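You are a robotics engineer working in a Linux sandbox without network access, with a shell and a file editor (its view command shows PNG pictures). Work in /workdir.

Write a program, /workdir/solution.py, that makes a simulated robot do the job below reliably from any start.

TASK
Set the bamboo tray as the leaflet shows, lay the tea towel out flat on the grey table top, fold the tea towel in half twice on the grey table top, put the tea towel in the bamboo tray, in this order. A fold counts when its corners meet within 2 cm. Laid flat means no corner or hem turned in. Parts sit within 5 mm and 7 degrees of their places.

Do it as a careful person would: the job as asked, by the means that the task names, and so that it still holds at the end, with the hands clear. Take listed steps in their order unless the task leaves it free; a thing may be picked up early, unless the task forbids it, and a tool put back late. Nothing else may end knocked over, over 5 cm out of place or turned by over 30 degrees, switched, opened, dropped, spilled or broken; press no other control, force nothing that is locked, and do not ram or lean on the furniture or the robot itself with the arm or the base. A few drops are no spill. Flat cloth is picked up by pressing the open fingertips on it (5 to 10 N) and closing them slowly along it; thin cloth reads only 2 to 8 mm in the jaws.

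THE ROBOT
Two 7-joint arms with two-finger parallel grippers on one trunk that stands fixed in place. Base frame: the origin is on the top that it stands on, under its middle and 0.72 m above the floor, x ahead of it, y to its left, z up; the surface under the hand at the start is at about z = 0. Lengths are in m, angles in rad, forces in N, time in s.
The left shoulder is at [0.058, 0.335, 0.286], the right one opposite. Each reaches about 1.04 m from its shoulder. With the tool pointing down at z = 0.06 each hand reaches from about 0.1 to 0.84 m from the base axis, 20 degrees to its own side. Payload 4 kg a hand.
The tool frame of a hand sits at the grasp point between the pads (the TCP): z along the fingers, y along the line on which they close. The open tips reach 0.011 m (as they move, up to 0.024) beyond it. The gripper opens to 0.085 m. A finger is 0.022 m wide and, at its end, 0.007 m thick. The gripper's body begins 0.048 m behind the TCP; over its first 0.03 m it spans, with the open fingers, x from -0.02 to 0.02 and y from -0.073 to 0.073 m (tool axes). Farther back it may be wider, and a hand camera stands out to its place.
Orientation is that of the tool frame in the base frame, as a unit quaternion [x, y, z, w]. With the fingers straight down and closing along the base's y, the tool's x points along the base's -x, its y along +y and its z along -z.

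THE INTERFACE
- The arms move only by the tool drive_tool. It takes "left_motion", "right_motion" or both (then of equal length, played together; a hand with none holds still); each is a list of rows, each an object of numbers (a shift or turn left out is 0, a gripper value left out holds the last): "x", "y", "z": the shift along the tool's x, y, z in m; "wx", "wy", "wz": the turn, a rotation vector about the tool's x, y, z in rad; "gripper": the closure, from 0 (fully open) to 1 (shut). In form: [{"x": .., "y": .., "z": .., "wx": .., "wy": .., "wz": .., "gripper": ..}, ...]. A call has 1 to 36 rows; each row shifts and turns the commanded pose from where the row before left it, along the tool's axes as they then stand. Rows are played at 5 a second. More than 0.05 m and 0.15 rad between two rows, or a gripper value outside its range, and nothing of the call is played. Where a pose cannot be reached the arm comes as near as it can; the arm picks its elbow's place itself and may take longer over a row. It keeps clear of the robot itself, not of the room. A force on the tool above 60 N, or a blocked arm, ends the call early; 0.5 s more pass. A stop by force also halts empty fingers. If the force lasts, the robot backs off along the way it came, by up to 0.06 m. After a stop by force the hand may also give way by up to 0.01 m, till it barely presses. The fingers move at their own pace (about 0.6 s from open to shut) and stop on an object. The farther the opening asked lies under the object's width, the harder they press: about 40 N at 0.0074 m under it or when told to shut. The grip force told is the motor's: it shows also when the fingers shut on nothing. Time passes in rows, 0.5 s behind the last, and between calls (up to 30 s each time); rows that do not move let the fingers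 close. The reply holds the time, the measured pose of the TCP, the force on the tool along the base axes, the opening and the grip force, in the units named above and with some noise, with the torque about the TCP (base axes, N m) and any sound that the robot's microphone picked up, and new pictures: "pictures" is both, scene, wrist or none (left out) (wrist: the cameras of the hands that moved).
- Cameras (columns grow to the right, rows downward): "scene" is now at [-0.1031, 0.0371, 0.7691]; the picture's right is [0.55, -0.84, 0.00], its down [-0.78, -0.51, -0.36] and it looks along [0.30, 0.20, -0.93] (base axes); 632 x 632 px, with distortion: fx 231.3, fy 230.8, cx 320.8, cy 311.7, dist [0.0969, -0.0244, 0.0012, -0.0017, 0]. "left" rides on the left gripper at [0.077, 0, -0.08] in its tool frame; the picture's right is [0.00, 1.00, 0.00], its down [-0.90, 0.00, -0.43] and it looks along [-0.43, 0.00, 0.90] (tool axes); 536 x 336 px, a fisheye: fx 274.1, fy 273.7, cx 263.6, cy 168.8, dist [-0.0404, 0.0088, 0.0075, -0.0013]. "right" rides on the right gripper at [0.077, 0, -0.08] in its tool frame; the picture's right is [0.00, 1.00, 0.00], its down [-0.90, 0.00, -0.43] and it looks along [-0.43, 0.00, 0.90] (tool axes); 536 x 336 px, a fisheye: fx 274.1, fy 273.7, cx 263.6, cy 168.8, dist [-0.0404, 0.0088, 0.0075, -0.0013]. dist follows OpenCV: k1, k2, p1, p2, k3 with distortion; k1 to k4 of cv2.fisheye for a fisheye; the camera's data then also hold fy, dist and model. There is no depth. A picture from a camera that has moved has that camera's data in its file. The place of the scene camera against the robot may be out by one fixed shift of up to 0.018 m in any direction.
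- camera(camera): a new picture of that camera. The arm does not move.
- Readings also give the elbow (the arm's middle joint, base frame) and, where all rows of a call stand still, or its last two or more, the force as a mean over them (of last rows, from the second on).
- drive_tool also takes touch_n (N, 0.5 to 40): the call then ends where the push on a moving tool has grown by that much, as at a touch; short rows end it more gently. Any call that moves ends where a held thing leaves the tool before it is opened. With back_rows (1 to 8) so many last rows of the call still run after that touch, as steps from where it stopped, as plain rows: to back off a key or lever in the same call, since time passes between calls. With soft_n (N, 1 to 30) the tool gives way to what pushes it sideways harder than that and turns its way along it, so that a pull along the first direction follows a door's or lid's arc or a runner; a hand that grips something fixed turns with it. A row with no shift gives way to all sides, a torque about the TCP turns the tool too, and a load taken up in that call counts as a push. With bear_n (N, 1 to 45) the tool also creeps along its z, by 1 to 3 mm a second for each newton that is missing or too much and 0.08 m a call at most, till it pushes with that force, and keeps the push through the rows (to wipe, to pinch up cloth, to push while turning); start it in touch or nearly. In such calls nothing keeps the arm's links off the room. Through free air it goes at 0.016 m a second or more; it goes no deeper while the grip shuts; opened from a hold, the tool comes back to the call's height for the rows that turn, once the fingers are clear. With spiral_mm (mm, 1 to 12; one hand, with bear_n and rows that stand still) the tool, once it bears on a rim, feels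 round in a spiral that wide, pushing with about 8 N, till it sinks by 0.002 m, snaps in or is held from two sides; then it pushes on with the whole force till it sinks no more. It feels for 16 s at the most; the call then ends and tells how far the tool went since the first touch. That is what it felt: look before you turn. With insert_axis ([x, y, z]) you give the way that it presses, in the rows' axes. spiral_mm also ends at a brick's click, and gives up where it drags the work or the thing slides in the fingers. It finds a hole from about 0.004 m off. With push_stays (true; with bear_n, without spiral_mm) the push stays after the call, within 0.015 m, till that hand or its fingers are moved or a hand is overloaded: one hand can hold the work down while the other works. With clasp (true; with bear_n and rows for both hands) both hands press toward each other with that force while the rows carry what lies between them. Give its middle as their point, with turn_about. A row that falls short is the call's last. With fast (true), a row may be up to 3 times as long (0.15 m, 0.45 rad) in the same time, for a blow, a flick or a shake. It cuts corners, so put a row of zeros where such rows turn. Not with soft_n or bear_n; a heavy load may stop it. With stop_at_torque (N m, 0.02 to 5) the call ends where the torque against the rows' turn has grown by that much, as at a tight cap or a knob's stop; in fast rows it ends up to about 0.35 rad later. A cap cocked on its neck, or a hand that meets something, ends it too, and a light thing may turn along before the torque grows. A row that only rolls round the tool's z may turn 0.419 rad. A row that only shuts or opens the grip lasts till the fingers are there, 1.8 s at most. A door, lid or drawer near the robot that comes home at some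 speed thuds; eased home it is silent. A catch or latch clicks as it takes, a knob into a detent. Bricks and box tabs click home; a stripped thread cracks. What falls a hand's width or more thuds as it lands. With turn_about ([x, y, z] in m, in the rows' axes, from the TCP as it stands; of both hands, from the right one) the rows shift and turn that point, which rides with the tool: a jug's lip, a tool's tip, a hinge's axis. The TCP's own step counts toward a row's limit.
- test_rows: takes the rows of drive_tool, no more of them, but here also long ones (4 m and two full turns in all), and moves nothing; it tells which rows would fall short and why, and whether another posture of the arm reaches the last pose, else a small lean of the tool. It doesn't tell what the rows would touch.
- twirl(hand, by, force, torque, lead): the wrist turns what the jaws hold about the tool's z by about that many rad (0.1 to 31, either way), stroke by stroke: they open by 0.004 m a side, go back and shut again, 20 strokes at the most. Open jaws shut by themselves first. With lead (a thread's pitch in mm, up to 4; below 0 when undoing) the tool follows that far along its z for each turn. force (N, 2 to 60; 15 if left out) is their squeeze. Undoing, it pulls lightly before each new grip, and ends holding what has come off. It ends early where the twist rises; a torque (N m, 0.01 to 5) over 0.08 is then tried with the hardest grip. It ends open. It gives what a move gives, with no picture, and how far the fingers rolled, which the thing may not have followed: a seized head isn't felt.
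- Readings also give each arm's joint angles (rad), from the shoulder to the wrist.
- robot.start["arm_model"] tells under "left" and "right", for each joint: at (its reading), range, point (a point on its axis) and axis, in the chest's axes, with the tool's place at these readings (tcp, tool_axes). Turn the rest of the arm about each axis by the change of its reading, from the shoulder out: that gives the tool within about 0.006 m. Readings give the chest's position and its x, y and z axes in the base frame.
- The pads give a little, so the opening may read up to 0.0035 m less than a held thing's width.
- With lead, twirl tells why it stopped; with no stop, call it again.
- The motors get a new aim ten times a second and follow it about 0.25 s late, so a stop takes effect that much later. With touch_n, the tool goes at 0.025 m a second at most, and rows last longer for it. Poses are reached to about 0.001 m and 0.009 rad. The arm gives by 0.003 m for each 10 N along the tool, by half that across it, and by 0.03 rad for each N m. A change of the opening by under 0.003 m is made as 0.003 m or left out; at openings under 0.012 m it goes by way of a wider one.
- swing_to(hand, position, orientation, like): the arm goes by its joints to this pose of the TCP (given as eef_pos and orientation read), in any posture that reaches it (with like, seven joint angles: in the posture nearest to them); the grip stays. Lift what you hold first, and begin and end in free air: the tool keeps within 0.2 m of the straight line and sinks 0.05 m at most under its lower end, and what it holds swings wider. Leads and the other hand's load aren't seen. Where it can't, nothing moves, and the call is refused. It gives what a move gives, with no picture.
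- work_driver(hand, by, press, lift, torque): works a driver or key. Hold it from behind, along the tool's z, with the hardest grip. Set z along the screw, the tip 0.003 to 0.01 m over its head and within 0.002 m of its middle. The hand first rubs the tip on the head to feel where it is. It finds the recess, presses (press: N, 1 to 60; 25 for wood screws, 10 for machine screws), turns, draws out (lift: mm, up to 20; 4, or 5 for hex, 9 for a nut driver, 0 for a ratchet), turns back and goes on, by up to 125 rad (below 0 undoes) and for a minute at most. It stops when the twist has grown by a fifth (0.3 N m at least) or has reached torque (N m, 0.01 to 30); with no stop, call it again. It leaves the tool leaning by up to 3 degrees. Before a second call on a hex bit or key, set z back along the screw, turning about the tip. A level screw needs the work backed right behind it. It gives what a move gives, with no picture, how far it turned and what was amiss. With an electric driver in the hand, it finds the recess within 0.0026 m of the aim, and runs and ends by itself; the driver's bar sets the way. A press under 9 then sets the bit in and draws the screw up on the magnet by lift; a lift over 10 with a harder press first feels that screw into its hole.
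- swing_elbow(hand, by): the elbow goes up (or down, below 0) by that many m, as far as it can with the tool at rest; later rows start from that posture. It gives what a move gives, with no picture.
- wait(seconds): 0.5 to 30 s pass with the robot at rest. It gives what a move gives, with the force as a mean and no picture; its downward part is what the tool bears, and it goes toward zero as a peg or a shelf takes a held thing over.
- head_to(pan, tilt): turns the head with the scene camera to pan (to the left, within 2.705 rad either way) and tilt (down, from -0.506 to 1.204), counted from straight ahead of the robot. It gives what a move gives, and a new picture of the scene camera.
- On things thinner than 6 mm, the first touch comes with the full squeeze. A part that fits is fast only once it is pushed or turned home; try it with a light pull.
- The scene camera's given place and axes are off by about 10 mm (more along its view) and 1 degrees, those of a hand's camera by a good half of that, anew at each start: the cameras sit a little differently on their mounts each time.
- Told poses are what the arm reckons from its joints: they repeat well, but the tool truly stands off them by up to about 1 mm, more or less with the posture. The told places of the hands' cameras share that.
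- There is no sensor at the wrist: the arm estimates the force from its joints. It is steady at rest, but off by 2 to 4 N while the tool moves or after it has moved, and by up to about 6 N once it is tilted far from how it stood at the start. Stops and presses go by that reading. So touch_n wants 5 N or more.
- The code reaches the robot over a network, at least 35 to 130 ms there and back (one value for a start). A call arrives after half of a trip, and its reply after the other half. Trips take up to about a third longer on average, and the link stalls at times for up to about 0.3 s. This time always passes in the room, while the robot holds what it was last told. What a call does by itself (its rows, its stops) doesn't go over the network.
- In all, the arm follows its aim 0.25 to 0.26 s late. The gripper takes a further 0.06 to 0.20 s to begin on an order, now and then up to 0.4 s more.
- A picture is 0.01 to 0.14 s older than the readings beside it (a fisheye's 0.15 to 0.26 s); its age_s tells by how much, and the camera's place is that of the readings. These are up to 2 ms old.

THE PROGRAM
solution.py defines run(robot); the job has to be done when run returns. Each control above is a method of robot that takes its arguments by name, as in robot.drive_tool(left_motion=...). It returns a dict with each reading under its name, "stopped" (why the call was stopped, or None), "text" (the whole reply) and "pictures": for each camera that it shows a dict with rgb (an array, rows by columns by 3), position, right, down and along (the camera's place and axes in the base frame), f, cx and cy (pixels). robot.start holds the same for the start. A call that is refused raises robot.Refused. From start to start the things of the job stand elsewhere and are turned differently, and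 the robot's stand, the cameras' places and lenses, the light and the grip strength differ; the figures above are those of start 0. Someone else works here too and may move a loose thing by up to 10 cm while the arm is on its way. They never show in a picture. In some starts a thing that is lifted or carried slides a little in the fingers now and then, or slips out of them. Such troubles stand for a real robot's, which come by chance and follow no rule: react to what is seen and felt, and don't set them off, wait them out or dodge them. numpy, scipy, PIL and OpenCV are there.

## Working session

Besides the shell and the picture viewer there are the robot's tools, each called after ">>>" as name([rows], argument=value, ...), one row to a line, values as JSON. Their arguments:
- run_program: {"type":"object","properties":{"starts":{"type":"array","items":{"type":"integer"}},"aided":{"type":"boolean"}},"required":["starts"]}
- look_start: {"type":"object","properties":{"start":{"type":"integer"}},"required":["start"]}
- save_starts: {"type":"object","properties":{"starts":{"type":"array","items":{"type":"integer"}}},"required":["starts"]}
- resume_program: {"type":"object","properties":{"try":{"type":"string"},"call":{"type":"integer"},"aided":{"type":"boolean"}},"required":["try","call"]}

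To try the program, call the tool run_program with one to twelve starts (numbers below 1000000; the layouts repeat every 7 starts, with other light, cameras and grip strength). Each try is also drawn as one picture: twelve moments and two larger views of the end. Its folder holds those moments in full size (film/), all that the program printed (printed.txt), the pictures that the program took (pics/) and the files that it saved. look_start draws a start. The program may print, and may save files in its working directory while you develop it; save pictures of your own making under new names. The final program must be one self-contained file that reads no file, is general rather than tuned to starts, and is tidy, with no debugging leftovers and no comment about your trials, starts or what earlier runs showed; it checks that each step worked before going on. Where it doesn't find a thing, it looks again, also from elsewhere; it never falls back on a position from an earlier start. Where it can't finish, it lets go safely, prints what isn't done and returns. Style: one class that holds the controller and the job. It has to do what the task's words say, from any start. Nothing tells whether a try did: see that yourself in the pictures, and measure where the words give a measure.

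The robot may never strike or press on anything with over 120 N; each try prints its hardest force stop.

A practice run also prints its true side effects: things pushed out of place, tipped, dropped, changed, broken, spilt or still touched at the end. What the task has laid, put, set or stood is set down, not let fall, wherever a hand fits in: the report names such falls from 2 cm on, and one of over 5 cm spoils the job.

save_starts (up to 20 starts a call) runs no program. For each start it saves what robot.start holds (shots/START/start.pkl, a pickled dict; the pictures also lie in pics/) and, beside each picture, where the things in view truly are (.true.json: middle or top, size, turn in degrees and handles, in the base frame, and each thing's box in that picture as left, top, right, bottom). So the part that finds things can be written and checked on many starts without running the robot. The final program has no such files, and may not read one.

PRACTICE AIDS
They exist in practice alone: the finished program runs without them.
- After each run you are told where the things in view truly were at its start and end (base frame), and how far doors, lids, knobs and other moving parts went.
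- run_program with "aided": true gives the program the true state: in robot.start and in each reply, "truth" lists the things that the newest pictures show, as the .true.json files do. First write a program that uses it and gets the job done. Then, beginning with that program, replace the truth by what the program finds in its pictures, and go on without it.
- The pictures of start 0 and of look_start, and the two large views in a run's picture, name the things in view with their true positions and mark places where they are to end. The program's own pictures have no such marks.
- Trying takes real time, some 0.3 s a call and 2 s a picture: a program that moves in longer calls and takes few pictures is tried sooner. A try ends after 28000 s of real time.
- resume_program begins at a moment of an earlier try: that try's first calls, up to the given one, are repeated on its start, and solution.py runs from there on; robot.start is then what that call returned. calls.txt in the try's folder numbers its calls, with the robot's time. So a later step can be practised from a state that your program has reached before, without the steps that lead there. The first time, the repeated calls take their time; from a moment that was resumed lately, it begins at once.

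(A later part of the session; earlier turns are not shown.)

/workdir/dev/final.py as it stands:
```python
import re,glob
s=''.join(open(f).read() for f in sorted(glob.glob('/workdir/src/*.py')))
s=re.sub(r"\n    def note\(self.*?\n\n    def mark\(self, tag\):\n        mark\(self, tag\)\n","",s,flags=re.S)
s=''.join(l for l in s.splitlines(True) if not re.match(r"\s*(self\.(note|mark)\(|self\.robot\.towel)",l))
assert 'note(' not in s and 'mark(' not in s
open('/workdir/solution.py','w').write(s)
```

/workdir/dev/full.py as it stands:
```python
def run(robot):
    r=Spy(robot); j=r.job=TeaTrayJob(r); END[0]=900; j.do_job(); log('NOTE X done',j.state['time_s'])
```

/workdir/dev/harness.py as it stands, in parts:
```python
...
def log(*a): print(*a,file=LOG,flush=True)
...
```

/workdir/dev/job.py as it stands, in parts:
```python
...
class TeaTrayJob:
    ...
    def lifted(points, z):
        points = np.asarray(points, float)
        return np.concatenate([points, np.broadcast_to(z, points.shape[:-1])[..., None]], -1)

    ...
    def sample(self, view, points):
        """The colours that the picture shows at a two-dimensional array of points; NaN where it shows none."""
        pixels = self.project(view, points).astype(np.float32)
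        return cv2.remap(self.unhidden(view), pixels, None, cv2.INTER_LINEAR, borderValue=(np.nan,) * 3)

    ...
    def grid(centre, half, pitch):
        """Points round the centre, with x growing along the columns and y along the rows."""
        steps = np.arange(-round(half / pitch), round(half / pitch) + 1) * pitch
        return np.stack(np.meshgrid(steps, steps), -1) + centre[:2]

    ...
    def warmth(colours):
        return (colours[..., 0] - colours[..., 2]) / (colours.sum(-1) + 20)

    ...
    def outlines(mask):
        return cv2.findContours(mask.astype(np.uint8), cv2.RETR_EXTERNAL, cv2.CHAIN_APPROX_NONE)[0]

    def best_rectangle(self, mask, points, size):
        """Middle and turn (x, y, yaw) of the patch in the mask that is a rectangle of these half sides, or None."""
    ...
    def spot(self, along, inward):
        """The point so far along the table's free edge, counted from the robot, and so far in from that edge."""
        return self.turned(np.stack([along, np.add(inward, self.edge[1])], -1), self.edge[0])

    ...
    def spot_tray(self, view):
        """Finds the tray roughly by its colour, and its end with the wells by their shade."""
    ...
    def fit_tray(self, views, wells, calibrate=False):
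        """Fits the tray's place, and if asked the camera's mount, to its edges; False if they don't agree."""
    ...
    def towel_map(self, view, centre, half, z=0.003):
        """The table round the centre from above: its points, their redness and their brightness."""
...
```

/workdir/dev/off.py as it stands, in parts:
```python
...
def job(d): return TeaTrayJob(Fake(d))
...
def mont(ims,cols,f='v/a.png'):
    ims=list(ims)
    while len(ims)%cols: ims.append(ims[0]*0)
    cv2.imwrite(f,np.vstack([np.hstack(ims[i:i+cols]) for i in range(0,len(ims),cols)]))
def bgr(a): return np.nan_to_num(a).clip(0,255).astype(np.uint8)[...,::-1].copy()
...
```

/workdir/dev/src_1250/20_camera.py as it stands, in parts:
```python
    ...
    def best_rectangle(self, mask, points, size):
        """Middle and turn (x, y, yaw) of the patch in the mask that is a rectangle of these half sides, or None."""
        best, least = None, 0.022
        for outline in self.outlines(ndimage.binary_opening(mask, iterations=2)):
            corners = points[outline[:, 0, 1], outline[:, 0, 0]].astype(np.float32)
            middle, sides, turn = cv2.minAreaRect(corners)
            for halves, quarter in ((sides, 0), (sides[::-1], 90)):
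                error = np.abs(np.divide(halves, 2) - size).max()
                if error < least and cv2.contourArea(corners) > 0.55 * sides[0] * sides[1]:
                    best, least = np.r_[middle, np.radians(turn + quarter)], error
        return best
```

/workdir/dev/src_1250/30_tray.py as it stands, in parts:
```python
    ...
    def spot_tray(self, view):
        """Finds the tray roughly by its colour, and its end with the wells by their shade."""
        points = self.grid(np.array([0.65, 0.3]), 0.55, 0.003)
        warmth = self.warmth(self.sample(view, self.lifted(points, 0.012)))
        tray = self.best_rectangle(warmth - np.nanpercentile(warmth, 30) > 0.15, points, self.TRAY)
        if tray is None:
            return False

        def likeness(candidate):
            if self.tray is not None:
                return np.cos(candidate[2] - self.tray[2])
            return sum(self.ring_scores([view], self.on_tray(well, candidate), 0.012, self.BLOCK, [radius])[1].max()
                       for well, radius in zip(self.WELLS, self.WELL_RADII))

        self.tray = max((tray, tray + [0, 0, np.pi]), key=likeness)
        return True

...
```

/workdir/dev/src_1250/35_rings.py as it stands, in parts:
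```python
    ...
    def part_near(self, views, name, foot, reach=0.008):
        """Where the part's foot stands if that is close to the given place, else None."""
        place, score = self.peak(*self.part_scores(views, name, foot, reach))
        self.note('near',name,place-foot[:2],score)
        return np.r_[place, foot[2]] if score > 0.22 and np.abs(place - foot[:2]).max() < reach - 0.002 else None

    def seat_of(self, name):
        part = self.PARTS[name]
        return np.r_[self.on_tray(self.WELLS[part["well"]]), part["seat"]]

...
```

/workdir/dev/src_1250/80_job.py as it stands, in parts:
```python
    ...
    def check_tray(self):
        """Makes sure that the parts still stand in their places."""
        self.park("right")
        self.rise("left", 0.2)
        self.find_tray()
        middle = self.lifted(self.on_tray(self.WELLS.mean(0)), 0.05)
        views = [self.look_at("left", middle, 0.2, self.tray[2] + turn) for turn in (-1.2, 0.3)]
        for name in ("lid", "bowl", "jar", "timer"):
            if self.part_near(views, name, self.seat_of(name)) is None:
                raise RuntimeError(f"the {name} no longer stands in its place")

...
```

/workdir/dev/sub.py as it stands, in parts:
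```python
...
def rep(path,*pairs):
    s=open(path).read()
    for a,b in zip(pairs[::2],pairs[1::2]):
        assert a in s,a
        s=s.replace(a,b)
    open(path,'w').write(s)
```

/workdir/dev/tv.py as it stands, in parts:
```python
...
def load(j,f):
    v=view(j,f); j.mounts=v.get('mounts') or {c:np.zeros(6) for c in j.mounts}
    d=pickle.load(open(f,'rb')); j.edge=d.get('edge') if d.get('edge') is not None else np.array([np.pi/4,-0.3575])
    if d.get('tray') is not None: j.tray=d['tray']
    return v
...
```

```bash
cd /workdir; cat dev/off.py | head -40; cat > /tmp/a.py <<'E'
import sys; sys.path.insert(0,'/workdir/dev')
from tv import *
ims=[]
for R,n in(('runs/070_start136',6),('runs/070_start141',396),('runs/070_start141',399)):
    j=job(R); v=load(j,glob.glob(R+f'/p{n:04d}_*.pkl')[0])
    points = j.grid(np.array([0.65, 0.3]), 0.55, 0.003)
    w=j.warmth(j.sample(v,j.lifted(points,0.012))); m=w-np.nanpercentile(w,30)>0.15
    ims.append(bgr(v['rgb'])); ims.append(cv2.cvtColor(np.nan_to_num(w*600+50).clip(0,255).astype(np.uint8),8)); ims[-1][m,2]=255
    print(np.nanpercentile(w,30),j.best_rectangle(m,points,j.TRAY))
    for o in j.outlines(ndimage.binary_opening(m,iterations=2)): print(cv2.minAreaRect(points[o[:,0,1],o[:,0,0]].astype(np.float32)))
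mont(ims,2)
E
python3 /tmp/a.py
```

```text
import sys,glob,pickle,time,numpy as np,cv2
sys.path.insert(0,'/workdir/dev')
from job import *
from geo import uv,top
U=np.array([1,1])/2**.5; V=np.array([-1,1])/2**.5
def xy(u,v): return u*U+v*V
def r3(a,n=3): return np.round(np.asarray(a,float),n).tolist()
class Fake:
    def __init__(s,d): s.start=pickle.load(open(d+'/start.pkl','rb'))
def job(d): return TeaTrayJob(Fake(d))
def view(j,f):
    d=pickle.load(open(f,'rb')); v=dict(d['pic'],camera=d['cam'],truth={t['name']:t for t in d['truth'] or []},file=f)
    j.state=d['state']
    if d['cam'] in HANDS: v.update(pose=j.here(d['cam']),width=j.width(d['cam']))
    if isinstance(d.get('mount'),dict): v['mounts']=d['mount']
    return v
def mont(ims,cols,f='v/a.png'):
    ims=list(ims)
    while len(ims)%cols: ims.append(ims[0]*0)
    cv2.imwrite(f,np.vstack([np.hstack(ims[i:i+cols]) for i in range(0,len(ims),cols)]))
def bgr(a): return np.nan_to_num(a).clip(0,255).astype(np.uint8)[...,::-1].copy()
def uvz(p): p=np.asarray(p,float); return np.concatenate([uv(p),p[...,2:3]],-1)
0.02807443 None
((0.31505653262138367, 0.706628143787384), (0.05319903790950775, 0.12715868651866913), 35.21758270263672)
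((0.24438238143920898, 0.5739706754684448), (0.06912261992692947, 0.08804046362638474), 14.03624439239502)
((0.6169999837875366, 0.343500018119812), (0.023334557190537453, 0.010606633499264717), 45.0)
((0.7137500047683716, 0.29325002431869507), (0.04666907712817192, 0.019091911613941193), 45.0)
((0.5330000519752502, 0.3645000457763672), (0.2566797733306885, 0.24395185708999634), 45.0)
0.016116085 None
((0.2420162409543991, 0.5436973571777344), (0.08469672501087189, 0.055141061544418335), 17.102680206298828)
((0.6019999980926514, 0.3824999928474426), (0.010606643743813038, 0.010606622323393822), 45.000282287597656)
((0.6290000081062317, 0.3540000319480896), (0.008485298603773117, 0.008485298603773117), 45.0)
((0.6530000567436218, 0.3240000009536743), (0.008485298603773117, 0.008485298603773117), 45.0)
((0.518000066280365, 0.3030000329017639), (0.008485298603773117, 0.008485298603773117), 45.0)
((0.5720000267028809, 0.30000001192092896), (0.008485298603773117, 0.008485319092869759), 45.0)
((0.6230000257492065, 0.296999990940094), (0.008485319092869759, 0.008485298603773117), 45.0)
((0.5420000553131104, 0.27300000190734863), (0.008485298603773117, 0.008485298603773117), 45.0)
((0.5929999351501465, 0.2669999897480011), (0.008485319092869759, 0.008485319092869759), 45.000282287597656)
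((0.5577500462532043, 0.3382500410079956), (0.26728641986846924, 0.3245620131492615), 45.0)
0.010970488 [0.55699998 0.33599997 0.7853981 ]
((0.3447500169277191, 0.6517499685287476), (0.057275690138339996, 0.09333812445402145), 45.0)
((0.5360000729560852, 0.534000039100647), (0.01272792648524046, 0.012727967463433743), 45.0)
((0.24851033091545105, 0.5407268404960632), (0.08620289713144302, 0.05817930027842522), 23.962526321411133)
((0.5569999814033508, 0.3359999656677246), (0.26304376125335693, 0.3224407434463501), 44.999996185302734)
((0.7446461915969849, -0.20227256417274475), (0.026383765041828156, 0.09826993942260742), 12.264809608459473)Traceback (most recent call last):
  File "/tmp/a.py", line 11, in <module>
    mont(ims,2)
    ~~~~^^^^^^^
  File "/workdir/dev/off.py", line 20, in mont
    cv2.imwrite(f,np.vstack([np.hstack(ims[i:i+cols]) for i in range(0,len(ims),cols)]))
                             ~~~~~~~~~^^^^^^^^^^^^^^^
    return _nx.concatenate(arrs, 1, dtype=dtype, casting=casting)
           ~~~~~~~~~~~~~~~^^^^^^^^^^^^^^^^^^^^^^^^^^^^^^^^^^^^^^^
ValueError: all the input array dimensions except for the concatenation axis must match exactly, but along dimension 0, the array at index 0 has size 336 and the array at index 1 has size 367
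```

View /workdir/v/a.png

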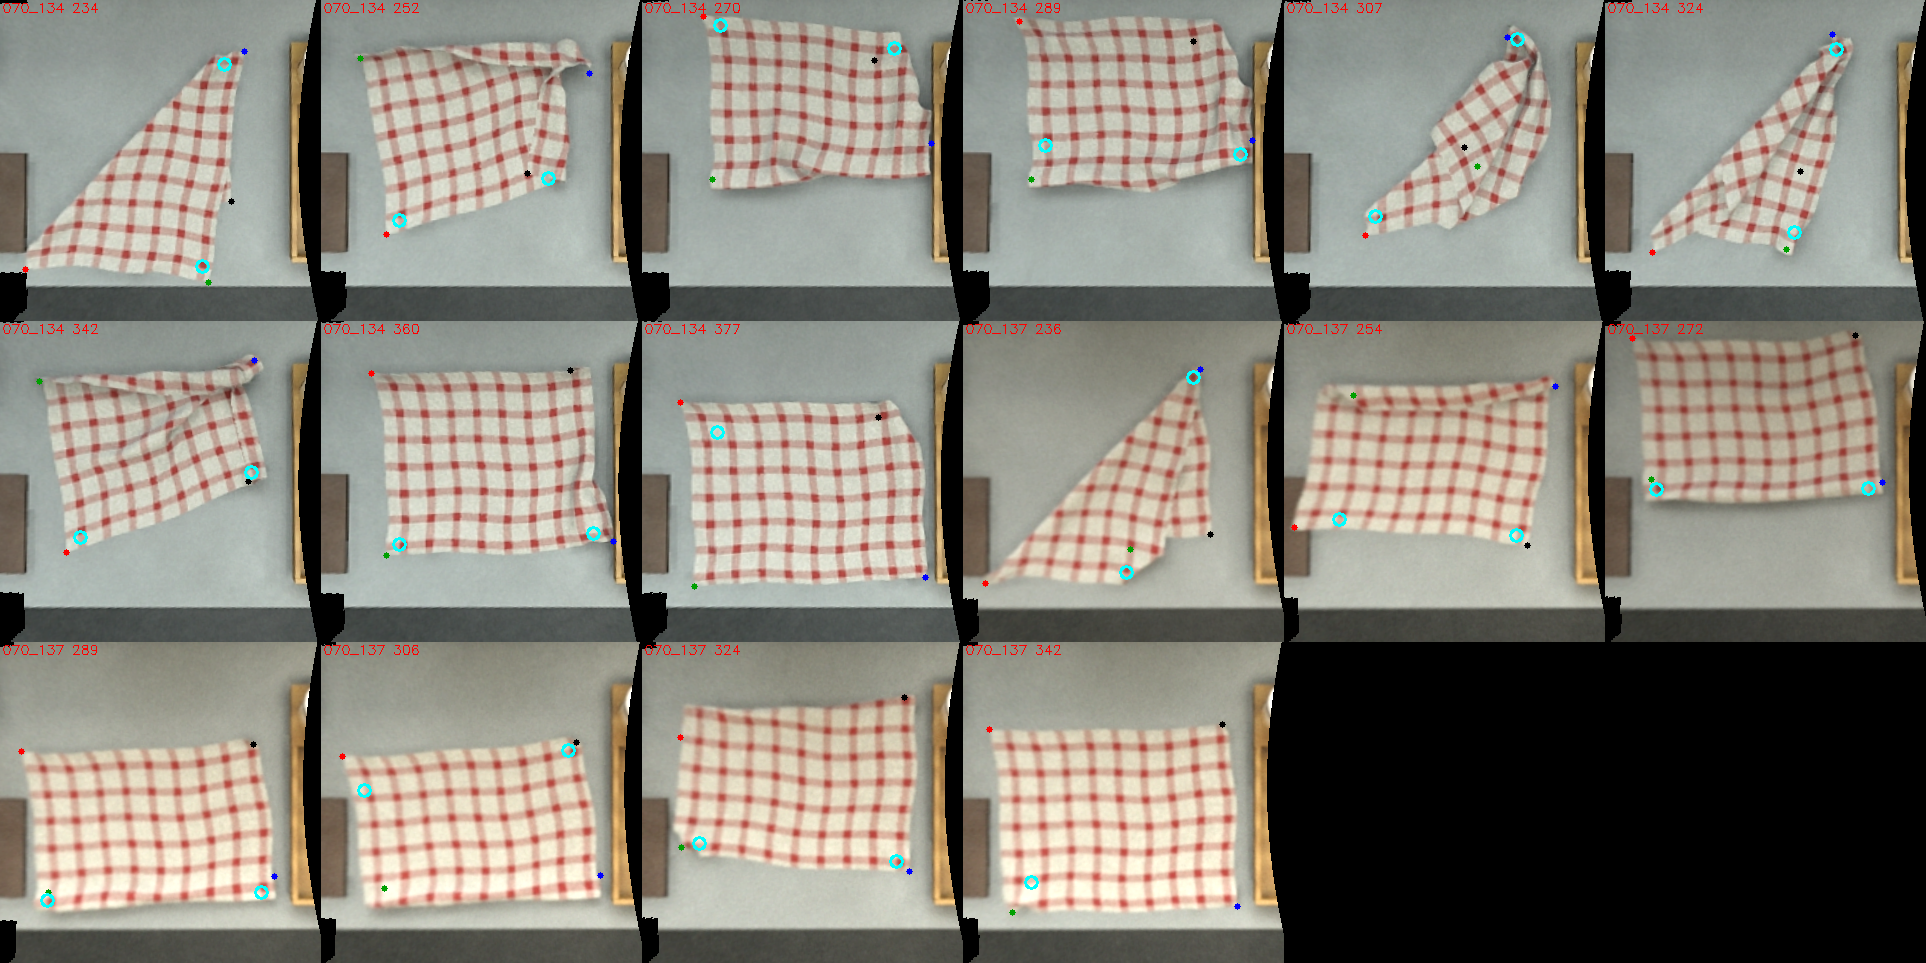

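```bash
cd /workdir; sed -i 's/^mont(ims,2)/mont([cv2.resize(i,(536,336)) if i.shape[0]==336 else i[:336] for i in ims],2)/' /tmp/a.py; python3 /tmp/a.py >/dev/null; python3 - <<'E'
import sys; sys.path.insert(0,'/workdir/dev')
from tv import *
j=job('runs/070_start136'); v=load(j,'runs/070_start136/p0002_scene.pkl'); j.tray=None; print(j.spot_tray(v),j.tray)
E
```

```text
True [0.52825505 0.32458064 0.77001481]
```

View /workdir/v/a.png

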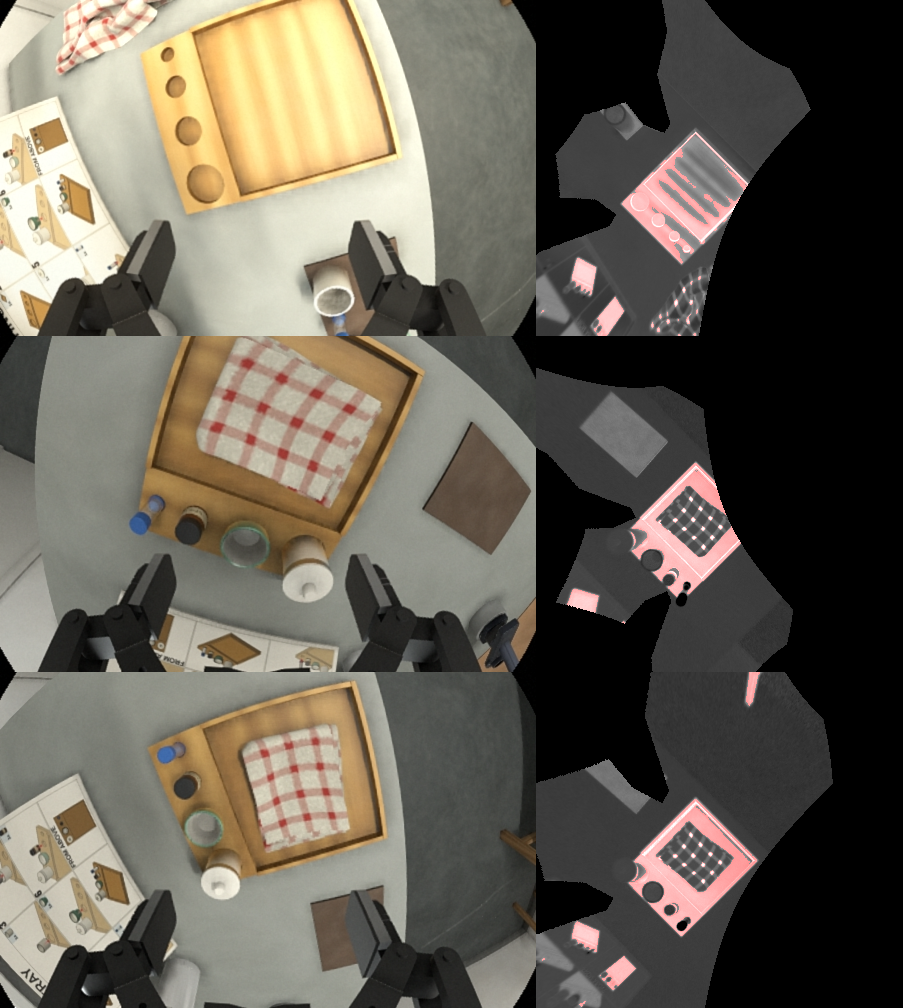

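```bash
cd /workdir; sed -n 1,128p src/35_rings.py; cat > /tmp/a.py <<'E'
import sys; sys.path.insert(0,'/workdir/dev')
from tv import *
R='runs/070_start141'; j=job(R); j.note=lambda *a:print(*a)
v=load(j,glob.glob(R+'/p0399_*.pkl')[0]); print(j.tray, v['truth']['bamboo tray']); print(j.spot_tray(v),j.fit_tray([v],()),j.tray)
vs=[load(j,glob.glob(R+f'/p0{n}_*.pkl')[0]) for n in (402,405)]; print(j.tray,j.seat_of('lid'),v['truth']['china lid'])
for w in ([vs[0]],[vs[1]],vs):
  for n in ('lid','bowl','jar','timer'): print(n,j.part_near(w,n,j.seat_of(n)))
mont([bgr(v['rgb']) for v in vs],2)
E
python3 /tmp/a.py
```

```text
    # ------------------------------------------------------------------ round parts

    def ring_scores(self, views, centre, reach, z, radii, tint=None):
        """Points round the centre, and for each how well circles about it at height z follow edges in all views."""
        pitch = 0.001
        margin = round(max(radii) / pitch) + 4
        points = self.grid(centre, reach + margin * pitch, pitch)
        offsets = self.grid(np.zeros(2), margin * pitch, pitch)
        ring = sum(np.exp(-0.5 * ((np.linalg.norm(offsets, axis=-1) - radius) / (0.8 * pitch)) ** 2) for radius in radii)
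        ring = (ring / ring.sum()).astype(np.float32)
        kernels = np.moveaxis(self.heading(2 * self.bearing(offsets)), -1, 0).astype(np.float32) * ring
        total, seen = 0, 0
        for view in views:
            colours = np.log(self.sample(view, self.lifted(points, z)) + 15)
            if tint is not None:
                colours = (colours @ np.float32(tint))[..., None]
            gx, gy = (ndimage.gaussian_filter(colours, (0.8, 0.8, 0), order=order) for order in ((0, 1, 0), (1, 0, 0)))
            energy = (gx * gx + gy * gy).sum(-1)
            strongest = ndimage.maximum_filter(np.nan_to_num(energy), 5)
            weight = 1 / (strongest + 0.03 * np.sqrt(strongest) + 1e-6)
            for part, kernel in zip((gx * gx - gy * gy, 2 * gx * gy), kernels):
                total = total + cv2.filter2D(np.nan_to_num(part.sum(-1) * weight), -1, kernel)
            seen = seen + cv2.filter2D(np.isfinite(energy).astype(np.float32), -1, ring)
        inner = np.s_[margin:-margin, margin:-margin]
        return points[inner], (total / np.maximum(seen, 0.6 * len(views)))[inner]

    @staticmethod
    def peak(points, scores):
        """The place and the height of the highest score."""
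        top = points.reshape(-1, 2)[scores.argmax()]
        weights = np.maximum(scores - 0.8 * scores.max(), 0) * (np.linalg.norm(points - top, axis=-1) < 0.003) + 1e-12
        return np.average(points, (0, 1), np.dstack([weights] * 2)), scores.max()

    def part_scores(self, views, name, foot, reach):
        part = self.PARTS[name]
        return self.ring_scores(views, foot, reach, foot[2] + part["rim"], part["rings"], part.get("tint"))

    def part_near(self, views, name, foot, reach=0.008):
        """Where the part's foot stands if that is close to the given place, else None."""
        place, score = self.peak(*self.part_scores(views, name, foot, reach))
        self.note('near',name,place-foot[:2],score)
        return np.r_[place, foot[2]] if score > 0.22 and np.abs(place - foot[:2]).max() < reach - 0.002 else None

    def seat_of(self, name):
        part = self.PARTS[name]
        return np.r_[self.on_tray(self.WELLS[part["well"]]), part["seat"]]

    def free_wells(self):
        return [well for well in range(4) if all(self.PARTS[name]["well"] != well for name in self.placed)]

    def standing(self):
        """The foot of each part that is known to stand somewhere."""
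        return {**self.loose, **{name: self.seat_of(name) for name in self.placed}}

    def find_parts(self, target, wanted):
        """Looks round the target from three sides for the parts that are not yet placed, the plainest first."""
        yaw = self.bearing(target - self.foot("left"))
        views = [self.look_at("left", self.lifted(target, 0.03), 0.24, yaw + turn) for turn in (1.4, 0, -1.4)]
        self.loose = {}
        for name in ("lid", "timer", "cup", "bowl", "jar", "infuser"):
            if name in self.placed:
                continue
            finds = []
            for z in (0.0, self.FLOOR):
                points, scores = self.part_scores(views, name, self.lifted(target, z), 0.2)
                for other, foot in self.standing().items():
                    apart = self.PARTS[name]["rings"][0] + self.PARTS[other]["rings"][0] - 0.012
                    scores[np.linalg.norm(points - foot[:2], axis=-1) < apart] = 0
                place, score = self.peak(points, scores)
                finds.append((score, *place, z))
            self.note('find',name,*max(finds))
            if max(finds)[0] > 0.25:
                self.loose[name] = np.array(max(finds)[1:])
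        return wanted in self.loose

    def search_parts(self, wanted, last_seen):
        """Finds the part: near where it was last seen, else anywhere on the free table."""
        others = [self.spot(along, inward) for along, inward in ((0.3, 0.14), (0.55, 0.2), (0.2, 0.3), (0.45, 0.3))]
        if not any(self.find_parts(target[:2], wanted) for target in [last_seen] + others):
            raise RuntimeError(f"the {wanted} was not found standing on the table")

    def hand_points(self, pose, width):
        """Points on the fingers, the gripper's body and its camera."""
        gap, tip = width / 2, self.tip_reach(width)
        slices = [(0.011, gap, tip), (0.011, gap + 0.007, tip), (0.011, gap + 0.016, tip - 0.038),
                  (0.02, 0.6 * gap + 0.042, -0.042), (0.02, 0.073, -0.05), (0.035, 0.035, -0.05), (0.035, 0, -0.05)]
        points = [[x, y, z] for half, out, z in slices for x in (-half, 0, half) for y in (-out, out)]
        points += [[x, y, -0.065] for x in (0.055, 0.08, 0.1) for y in (-0.022, 0, 0.022)]
        return pose[:3] + np.array(points) @ self.tool_axes(pose).T

    def clearance(self, points, but=()):
        """The least gap between the points and the tray's rim or a standing part."""
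        inside = np.abs(self.turned(points[:, :2] - self.tray[:2], -self.tray[2])) - self.TRAY
        gaps = [np.maximum(np.abs(inside.max(1) + 0.005) - 0.005, points[:, 2] - self.RIM)]
        for name, foot in self.standing().items():
            if name not in but:
                part = self.PARTS[name]
                apart = np.linalg.norm(points[:, :2] - foot[:2], axis=1)
                for radius, top in ((part["rings"][0], part["rim"] + 0.002), (part["grip"] / 2, part["height"])):
                    gaps.append(np.maximum(apart - radius, points[:, 2] - foot[2] - top))
        return np.min(gaps)

    def roomy_yaw(self, tcp, width, liked, but=()):
        """The yaw near the liked one that leaves the left hand the most room at this place."""
        def merit(turn):
            pose = self.pose(tcp, tcp[2], liked + turn)
            twist = abs(self.wrap(pose[3] - self.outward("left", pose)))
            return min(self.clearance(self.hand_points(pose, width), but), 0.012) - 0.002 * abs(turn) - (twist > 2.7)

        return liked + max(np.radians(np.arange(-180, 180, 10)), key=merit)

    def carrying_height(self, start, end):
        """How high a carried part's foot has to be to pass from start to end."""
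        way = np.linspace(start[:2], end[:2], 40)
        tops = [foot[2] + self.PARTS[other]["height"] for other, foot in self.standing().items()
                if np.linalg.norm(way - foot[:2], axis=1).min() < self.PARTS[other]["rings"][0] + 0.05]
        return max(tops + [self.RIM]) + 0.02

    def rise(self, hand, z):
        pose = self.here(hand)
        self.move(hand, self.reachable(hand, self.pose(pose, max(z, pose[2]), pose[3], pose[4:])), step=0.03)

    def pick_part(self, name):
        """Grips the part where it stands; gives its foot's place in the tool's axes, or None if it isn't held."""
        part, foot = self.PARTS[name], self.loose.pop(name)
        opening = min(0.085, part["grip"] + 0.024)
        above = part["height"] - part["depth"] + self.tip_reach(part["grip"])
[0.55941676 0.33809329 0.78618488] {'name': 'bamboo tray', 'centre': [0.56, 0.339, 0.012], 'size': [0.26, 0.32, 0.024], 'yaw': 45.0, 'tilt': 0, 'foot_top_z': [0.0, 0.024]}
True True [0.55474325 0.34318431 0.78678797]
[0.55474325 0.34318431 0.78678797] [0.4072189  0.35881849 0.071     ] {'name': 'china lid', 'centre': [0.415, 0.355, 0.086], 'size': [0.058, 0.058, 0.029], 'yaw': 67.0, 'tilt': 0, 'foot_top_z': [0.071, 0.1]}
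near lid [ 0.00684842 -0.00434217] 0.60427755
lid None
near bowl [ 0.00469241 -0.00508285] 0.3463134
bowl [0.46755384 0.40953304 0.006     ]
near jar [ 0.00482242 -0.00526428] 0.46280962
jar [0.51548839 0.45728922 0.006     ]
near timer [ 0.00544332 -0.00611857] 0.5055858
timer None
near lid [ 0.00737867 -0.00420905] 0.5968722
lid None
near bowl [ 0.00515364 -0.00522676] 0.3487811
bowl [0.46801507 0.40938913 0.006     ]
near jar [ 0.00564869 -0.0061339 ] 0.44516045
jar None
near timer [ 0.0056227  -0.00532884] 0.590336
timer [0.5536426  0.49468256 0.006     ]
near lid [ 0.00714712 -0.00427649] 0.60057485
lid None
near bowl [ 0.00491574 -0.00517852] 0.34754723
bowl [0.46777717 0.40943737 0.006     ]
near jar [ 0.00530942 -0.00570496] 0.42693624
jar [0.5159754  0.45684855 0.006     ]
near timer [ 0.00552113 -0.00556931] 0.5168369
timer [0.55354103 0.49444209 0.006     ]
```

View /workdir/v/a.png

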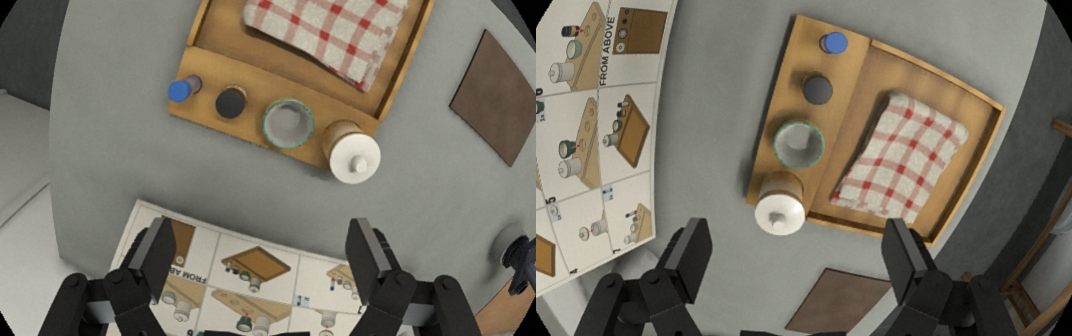

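```bash
cd /workdir; cp -r src dev/src_1345; python3 - <<'E'
import sys; sys.path.insert(0,'dev')
from sub import *
rep('src/20_camera.py','cv2.contourArea(corners) > 0.55 * sides[0] * sides[1]','cv2.contourArea(cv2.convexHull(corners)) > 0.75 * sides[0] * sides[1]')
rep('src/30_tray.py','''        tray = self.best_rectangle(warmth - np.nanpercentile(warmth, 30) > 0.15, points, self.TRAY)
        if tray is None:
            return False
''','''        for least in (0.15, 0.09, 0.05):
            tray = self.best_rectangle(warmth - np.nanpercentile(warmth, 30) > least, points, self.TRAY)
            if tray is not None:
                break
        else:
            return False
''')
rep('src/80_job.py','self.part_near(views, name, self.seat_of(name))','self.part_near(views, name, self.seat_of(name), 0.012)')
E
./mk.sh dev/full.py; cat > /tmp/a.py <<'E'
import sys; sys.path.insert(0,'/workdir/dev')
from tv import *
R='runs/070_start136'; j=job(R); j.note=lambda *a:print(*a)
v=load(j,glob.glob(R+'/p0006_*.pkl')[0]); print(j.spot_tray(v),j.tray,j.fit_tray([v],range(4),True),j.tray,j.mounts['right'])
R='runs/070_start141'
v=load(j,glob.glob(R+'/p0396_*.pkl')[0]); print(j.spot_tray(v),j.fit_tray([v],()),j.tray)
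# the lattice's irregularity after fold 1
import re
for R in sorted(sum((glob.glob(f'/workdir/runs/{b}_*') for b in ('062','066','070')),[])):
    for l in open(R+'/log.txt'):
        m=re.match(r'NOTE REP FOLD1 (\d+) (.*)',l)
        if m:
            j=job(R); j.note=lambda *a:None; v=load(j,glob.glob(R+f'/p{int(m[1]):04d}_*.pkl')[0]); t=j.towel_map(v,j.spot(0.31,0.2),0.34); L=t['lattice']
            d=np.linalg.norm(np.diff(L,axis=0),axis=-1)*1e3
            print(R[-3:],m[2][:48].ljust(48),L.shape[:2],int(np.isnan(L[...,0]).sum()),np.round(d[:,-1]),np.round(d[:,0]),np.round(np.linalg.norm(L[:,-1]-L[:,-2],axis=-1)*1e3))
E
python3 /tmp/a.py
```

```text
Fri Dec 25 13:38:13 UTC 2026
True [0.55625004 0.34125003 0.78539816] True [0.55535289 0.34071404 0.78394553] [-0.00059207  0.00075784 -0.00462766 -0.0051313  -0.00745635 -0.00042859]
True True [0.55937774 0.33803923 0.78605821]
110 01:0/0|8 23:8/-3|11 z [9, 17, 8, 1] 0.51 0.018   (4, 9) 0 [41. 40. 40.] [41. 41. 40.] [41. 40. 38. 39.]
111 01:-1/-8|13 23:6/4|7 z [1, 12, 6, 7] 0.52 0.017  (4, 9) 0 [40. 41. 40.] [41. 40. 40.] [41. 40. 38. 39.]
112 01:-2/1|8 23:5/-2|10 z [1, 9, 10, 1] 0.52 0.018  (4, 9) 0 [40. 40. 39.] [40. 41. 40.] [41. 40. 39. 39.]
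113 01:-1/3|11 23:8/-0|11 z [1, 12, 8, 1] 0.51 0.017 (4, 9) 0 [40. 41. 40.] [41. 40. 39.] [41. 39. 38. 38.]
114 01:0/-3|9 23:-7/1|18 z [1, 10, 18, 1] 0.51 0.018 (4, 9) 0 [38. 40. 40.] [41. 40. 40.] [42. 40. 38. 39.]
115 01:1/1|14 23:6/8|14 z [1, 15, 17, 7] 0.51 0.017  (4, 9) 0 [41. 40. 40.] [40. 40. 40.] [40. 39. 39. 38.]
116 01:-2/-2|7 23:4/-2|11 z [8, 14, 11, 1] 0.52 0.01 (4, 9) 0 [40. 41. 40.] [41. 40. 40.] [41. 40. 38. 39.]
117 01:4/4|6 23:-2/-9|17 z [5, 1, 6, 20] 0.52 0.02   (3, 9) 0 [41. 40.] [41. 40.] [40. 41. 41.]
118 01:23/-4|26 23:4/1|13 z [3, 14, 13, 1] 0.51 0.01 (4, 9) 1 [40. 41. 39.] [41. 38. nan] [42. 41. 38. 39.]
119 01:-1/0|9 23:6/-1|9 z [2, 11, 8, 1] 0.52 0.018   (4, 9) 0 [40. 41. 40.] [40. 40. 40.] [41. 40. 38. 39.]
120 01:8/-2|9 23:-1/-5|9 z [7, 2, 1, 8] 0.51 0.014   (3, 9) 0 [41. 40.] [41. 40.] [40. 41. 40.]
121 01:2/9|13 23:1/-13|19 z [16, 7, 4, 18] 0.49 0.02 (3, 9) 0 [41. 40.] [37. 38.] [40. 41. 40.]
122 01:-1/0|11 23:18/-15|26 z [1, 12, 12, 1] 0.52 0. (4, 9) 0 [40. 40. 36.] [41. 40. 39.] [42. 40. 39. 40.]
123 01:-3/-4|11 23:8/2|10 z [1, 11, 14, 8] 0.53 0.01 (4, 9) 0 [41. 40. 37.] [41. 39. 39.] [41. 39. 39. 39.]
124 01:16/5|25 23:4/1|5 z [6, 25, 13, 9] 0.52 0.025  (4, 9) 0 [40. 39. 37.] [41. 40. 39.] [41. 40. 39. 39.]
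125 01:1/-1|15 23:5/-4|9 z [1, 16, 17, 10] 0.52 0.01 (4, 9) 0 [40. 40. 37.] [41. 41. 39.] [42. 39. 38. 38.]
126 01:0/0|10 23:1/-0|4 z [1, 11, 13, 9] 0.52 0.018  (4, 9) 0 [40. 40. 37.] [41. 40. 40.] [41. 39. 39. 39.]
127 01:2/-4|12 23:4/4|10 z [1, 12, 10, 1] 0.53 0.019 (4, 9) 0 [39. 40. 37.] [41. 39. 40.] [40. 39. 38. 40.]
128 01:8/1|8 23:2/-8|9 z [6, 5, 6, 11] 0.52 0.015    (3, 9) 0 [41. 39.] [40. 40.] [40. 38. 36.]
129 01:-2/2|11 23:-2/-1|9 z [1, 12, 10, 1] 0.52 0.01 (4, 9) 0 [35. 40. 37.] [41. 39. 39.] [40. 40. 38. 39.]
131 01:1/-4|11 23:6/8|12 z [1, 11, 14, 7] 0.53 0.018 (4, 9) 0 [40. 40. 36.] [40. 40. 39.] [41. 40. 38. 40.]
132 01:-5/8|9 23:11/-1|12 z [1, 2, 6, 1] 0.52 0.018  (4, 9) 0 [39. 41. 37.] [40. 41. 39.] [41. 40. 38. 40.]
133 01:-2/2|11 23:5/-1|6 z [2, 13, 4, 1] 0.53 0.019  (4, 9) 0 [38. 40. 37.] [41. 41. 39.] [41. 40. 38. 40.]
137 01:11/-4|12 23:33/16|36 z [18, 15, 13, 12] 0.54  (3, 9) 0 [40. 39.] [43. 39.] [40. 39. 39.]
138 01:0/11|17 23:-20/-8|23 z [1, 14, 8, 1] 0.5 0.02 (4, 9) 4 [nan nan nan] [41. 40. 40.] [41. nan nan nan]
139 01:1/-5|9 23:1/1|14 z [2, 10, 15, 1] 0.52 0.019  (4, 9) 0 [40. 40. 36.] [41. 40. 39.] [41. 39. 38. 39.]
140 01:-1/-1|9 23:9/1|10 z [1, 10, 5, 1] 0.53 0.018  (4, 9) 0 [39. 40. 37.] [41. 39. 40.] [41. 39. 39. 40.]
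141 01:-1/-1|9 23:6/-0|10 z [1, 10, 9, 1] 0.53 0.019 (4, 9) 0 [40. 39. 37.] [41. 40. 39.] [40. 40. 39. 40.]
142 01:1/-2|8 23:4/3|11 z [1, 9, 11, 1] 0.52 0.019   (4, 9) 0 [39. 40. 36.] [41. 40. 40.] [41. 39. 38. 40.]
143 01:-4/1|11 23:2/-4|11 z [1, 11, 11, 1] 0.52 0.01 (4, 9) 0 [38. 40. 37.] [41. 40. 39.] [41. 41. 38. 39.]
144 01:-4/-2|11 23:8/1|9 z [1, 11, 2, 1] 0.53 0.019  (4, 9) 0 [38. 40. 37.] [41. 39. 39.] [40. 42. 38. 40.]
145 01:7/4|13 23:59/-36|69 z [1, 11, 8, 1] 0.48 0.02 (4, 9) 2 [nan nan 39.] [41. 38. nan] [38. nan 35. 39.]
```

```bash
cd /workdir && ls src dev | head -120 && wc -l src/* && cat mk.sh mkr.sh
```

```text
dev:
b1.py
b2.py
b3.py
b4.py
base.py
bias.py
body.py
c1.py
c2.py
c3.py
c4.py
c5.py
c6.py
cal0.py
corn.py
crop.py
cross.py
e1.py
e10.py
e11.py
e12.py
e13.py
e14.py
e15.py
e16.py
e17.py
e18.py
e19.py
e2.py
e20.py
e21.py
e22.py
e23.py
e24.py
e25.py
e26.py
e3.py
e4.py
e5.py
e6.py
e7.py
e8.py
e9.py
exp.py
f1.py
fake.py
final.py
fl.sh
flat.py
full.py
geo.py
harness.py
hold.py
ins.py
ir.py
job.py
k1.py
lat.py
lay.py
lp.py
mkres.py
mont.py
n2.sh
notes.sh
off.py
ov.py
pf.py
pt.py
raw.py
resumes.txt
seq.py
sh.py
show.sh
src_0200
src_0510
src_0545
src_0650
src_0745
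src_0820
src_0935
src_1250
src_1345
st.py
stowlab.py
sub.py
t1.py
t10.py
t11.py
t12.py
t13.py
t14.py
t15.py
t16.py
t17.py
t18.py
t19.py
t2.py
t20.py
t21.py
t22.py
t23.py
t24.py
t25.py
t26.py
t27.py
t28.py
t29.py
t3.py
t4.py
t5.py
t6.py
t7.py
t8.py
t9.py
ts.py
tv.py
tz.py
x.sh
xr.sh
   19 src/00_head.py
   45 src/05_init.py
  178 src/10_motion.py
  114 src/20_camera.py
   51 src/25_table.py
   92 src/30_tray.py
  265 src/35_rings.py
   35 src/40_board.py
  193 src/50_cloth.py
  316 src/55_spread.py
  158 src/60_fold.py
   83 src/80_job.py
    4 src/90_run.py
 1553 total
#!/bin/bash
# mk.sh [experiment.py]: builds solution.py from src (with the dev harness if an experiment is given)
cd /workdir
cat src/[0-8]*.py > dev/job.py
if [ -n "$1" ]; then cat dev/job.py dev/harness.py "$1" > solution.py; else python3 dev/final.py; fi
python3 -m py_compile solution.py && date
#!/bin/bash
cd /workdir; cat > dev/body.py; python3 dev/mkres.py dev/body.py > dev/exp.py && ./mk.sh dev/exp.py
```

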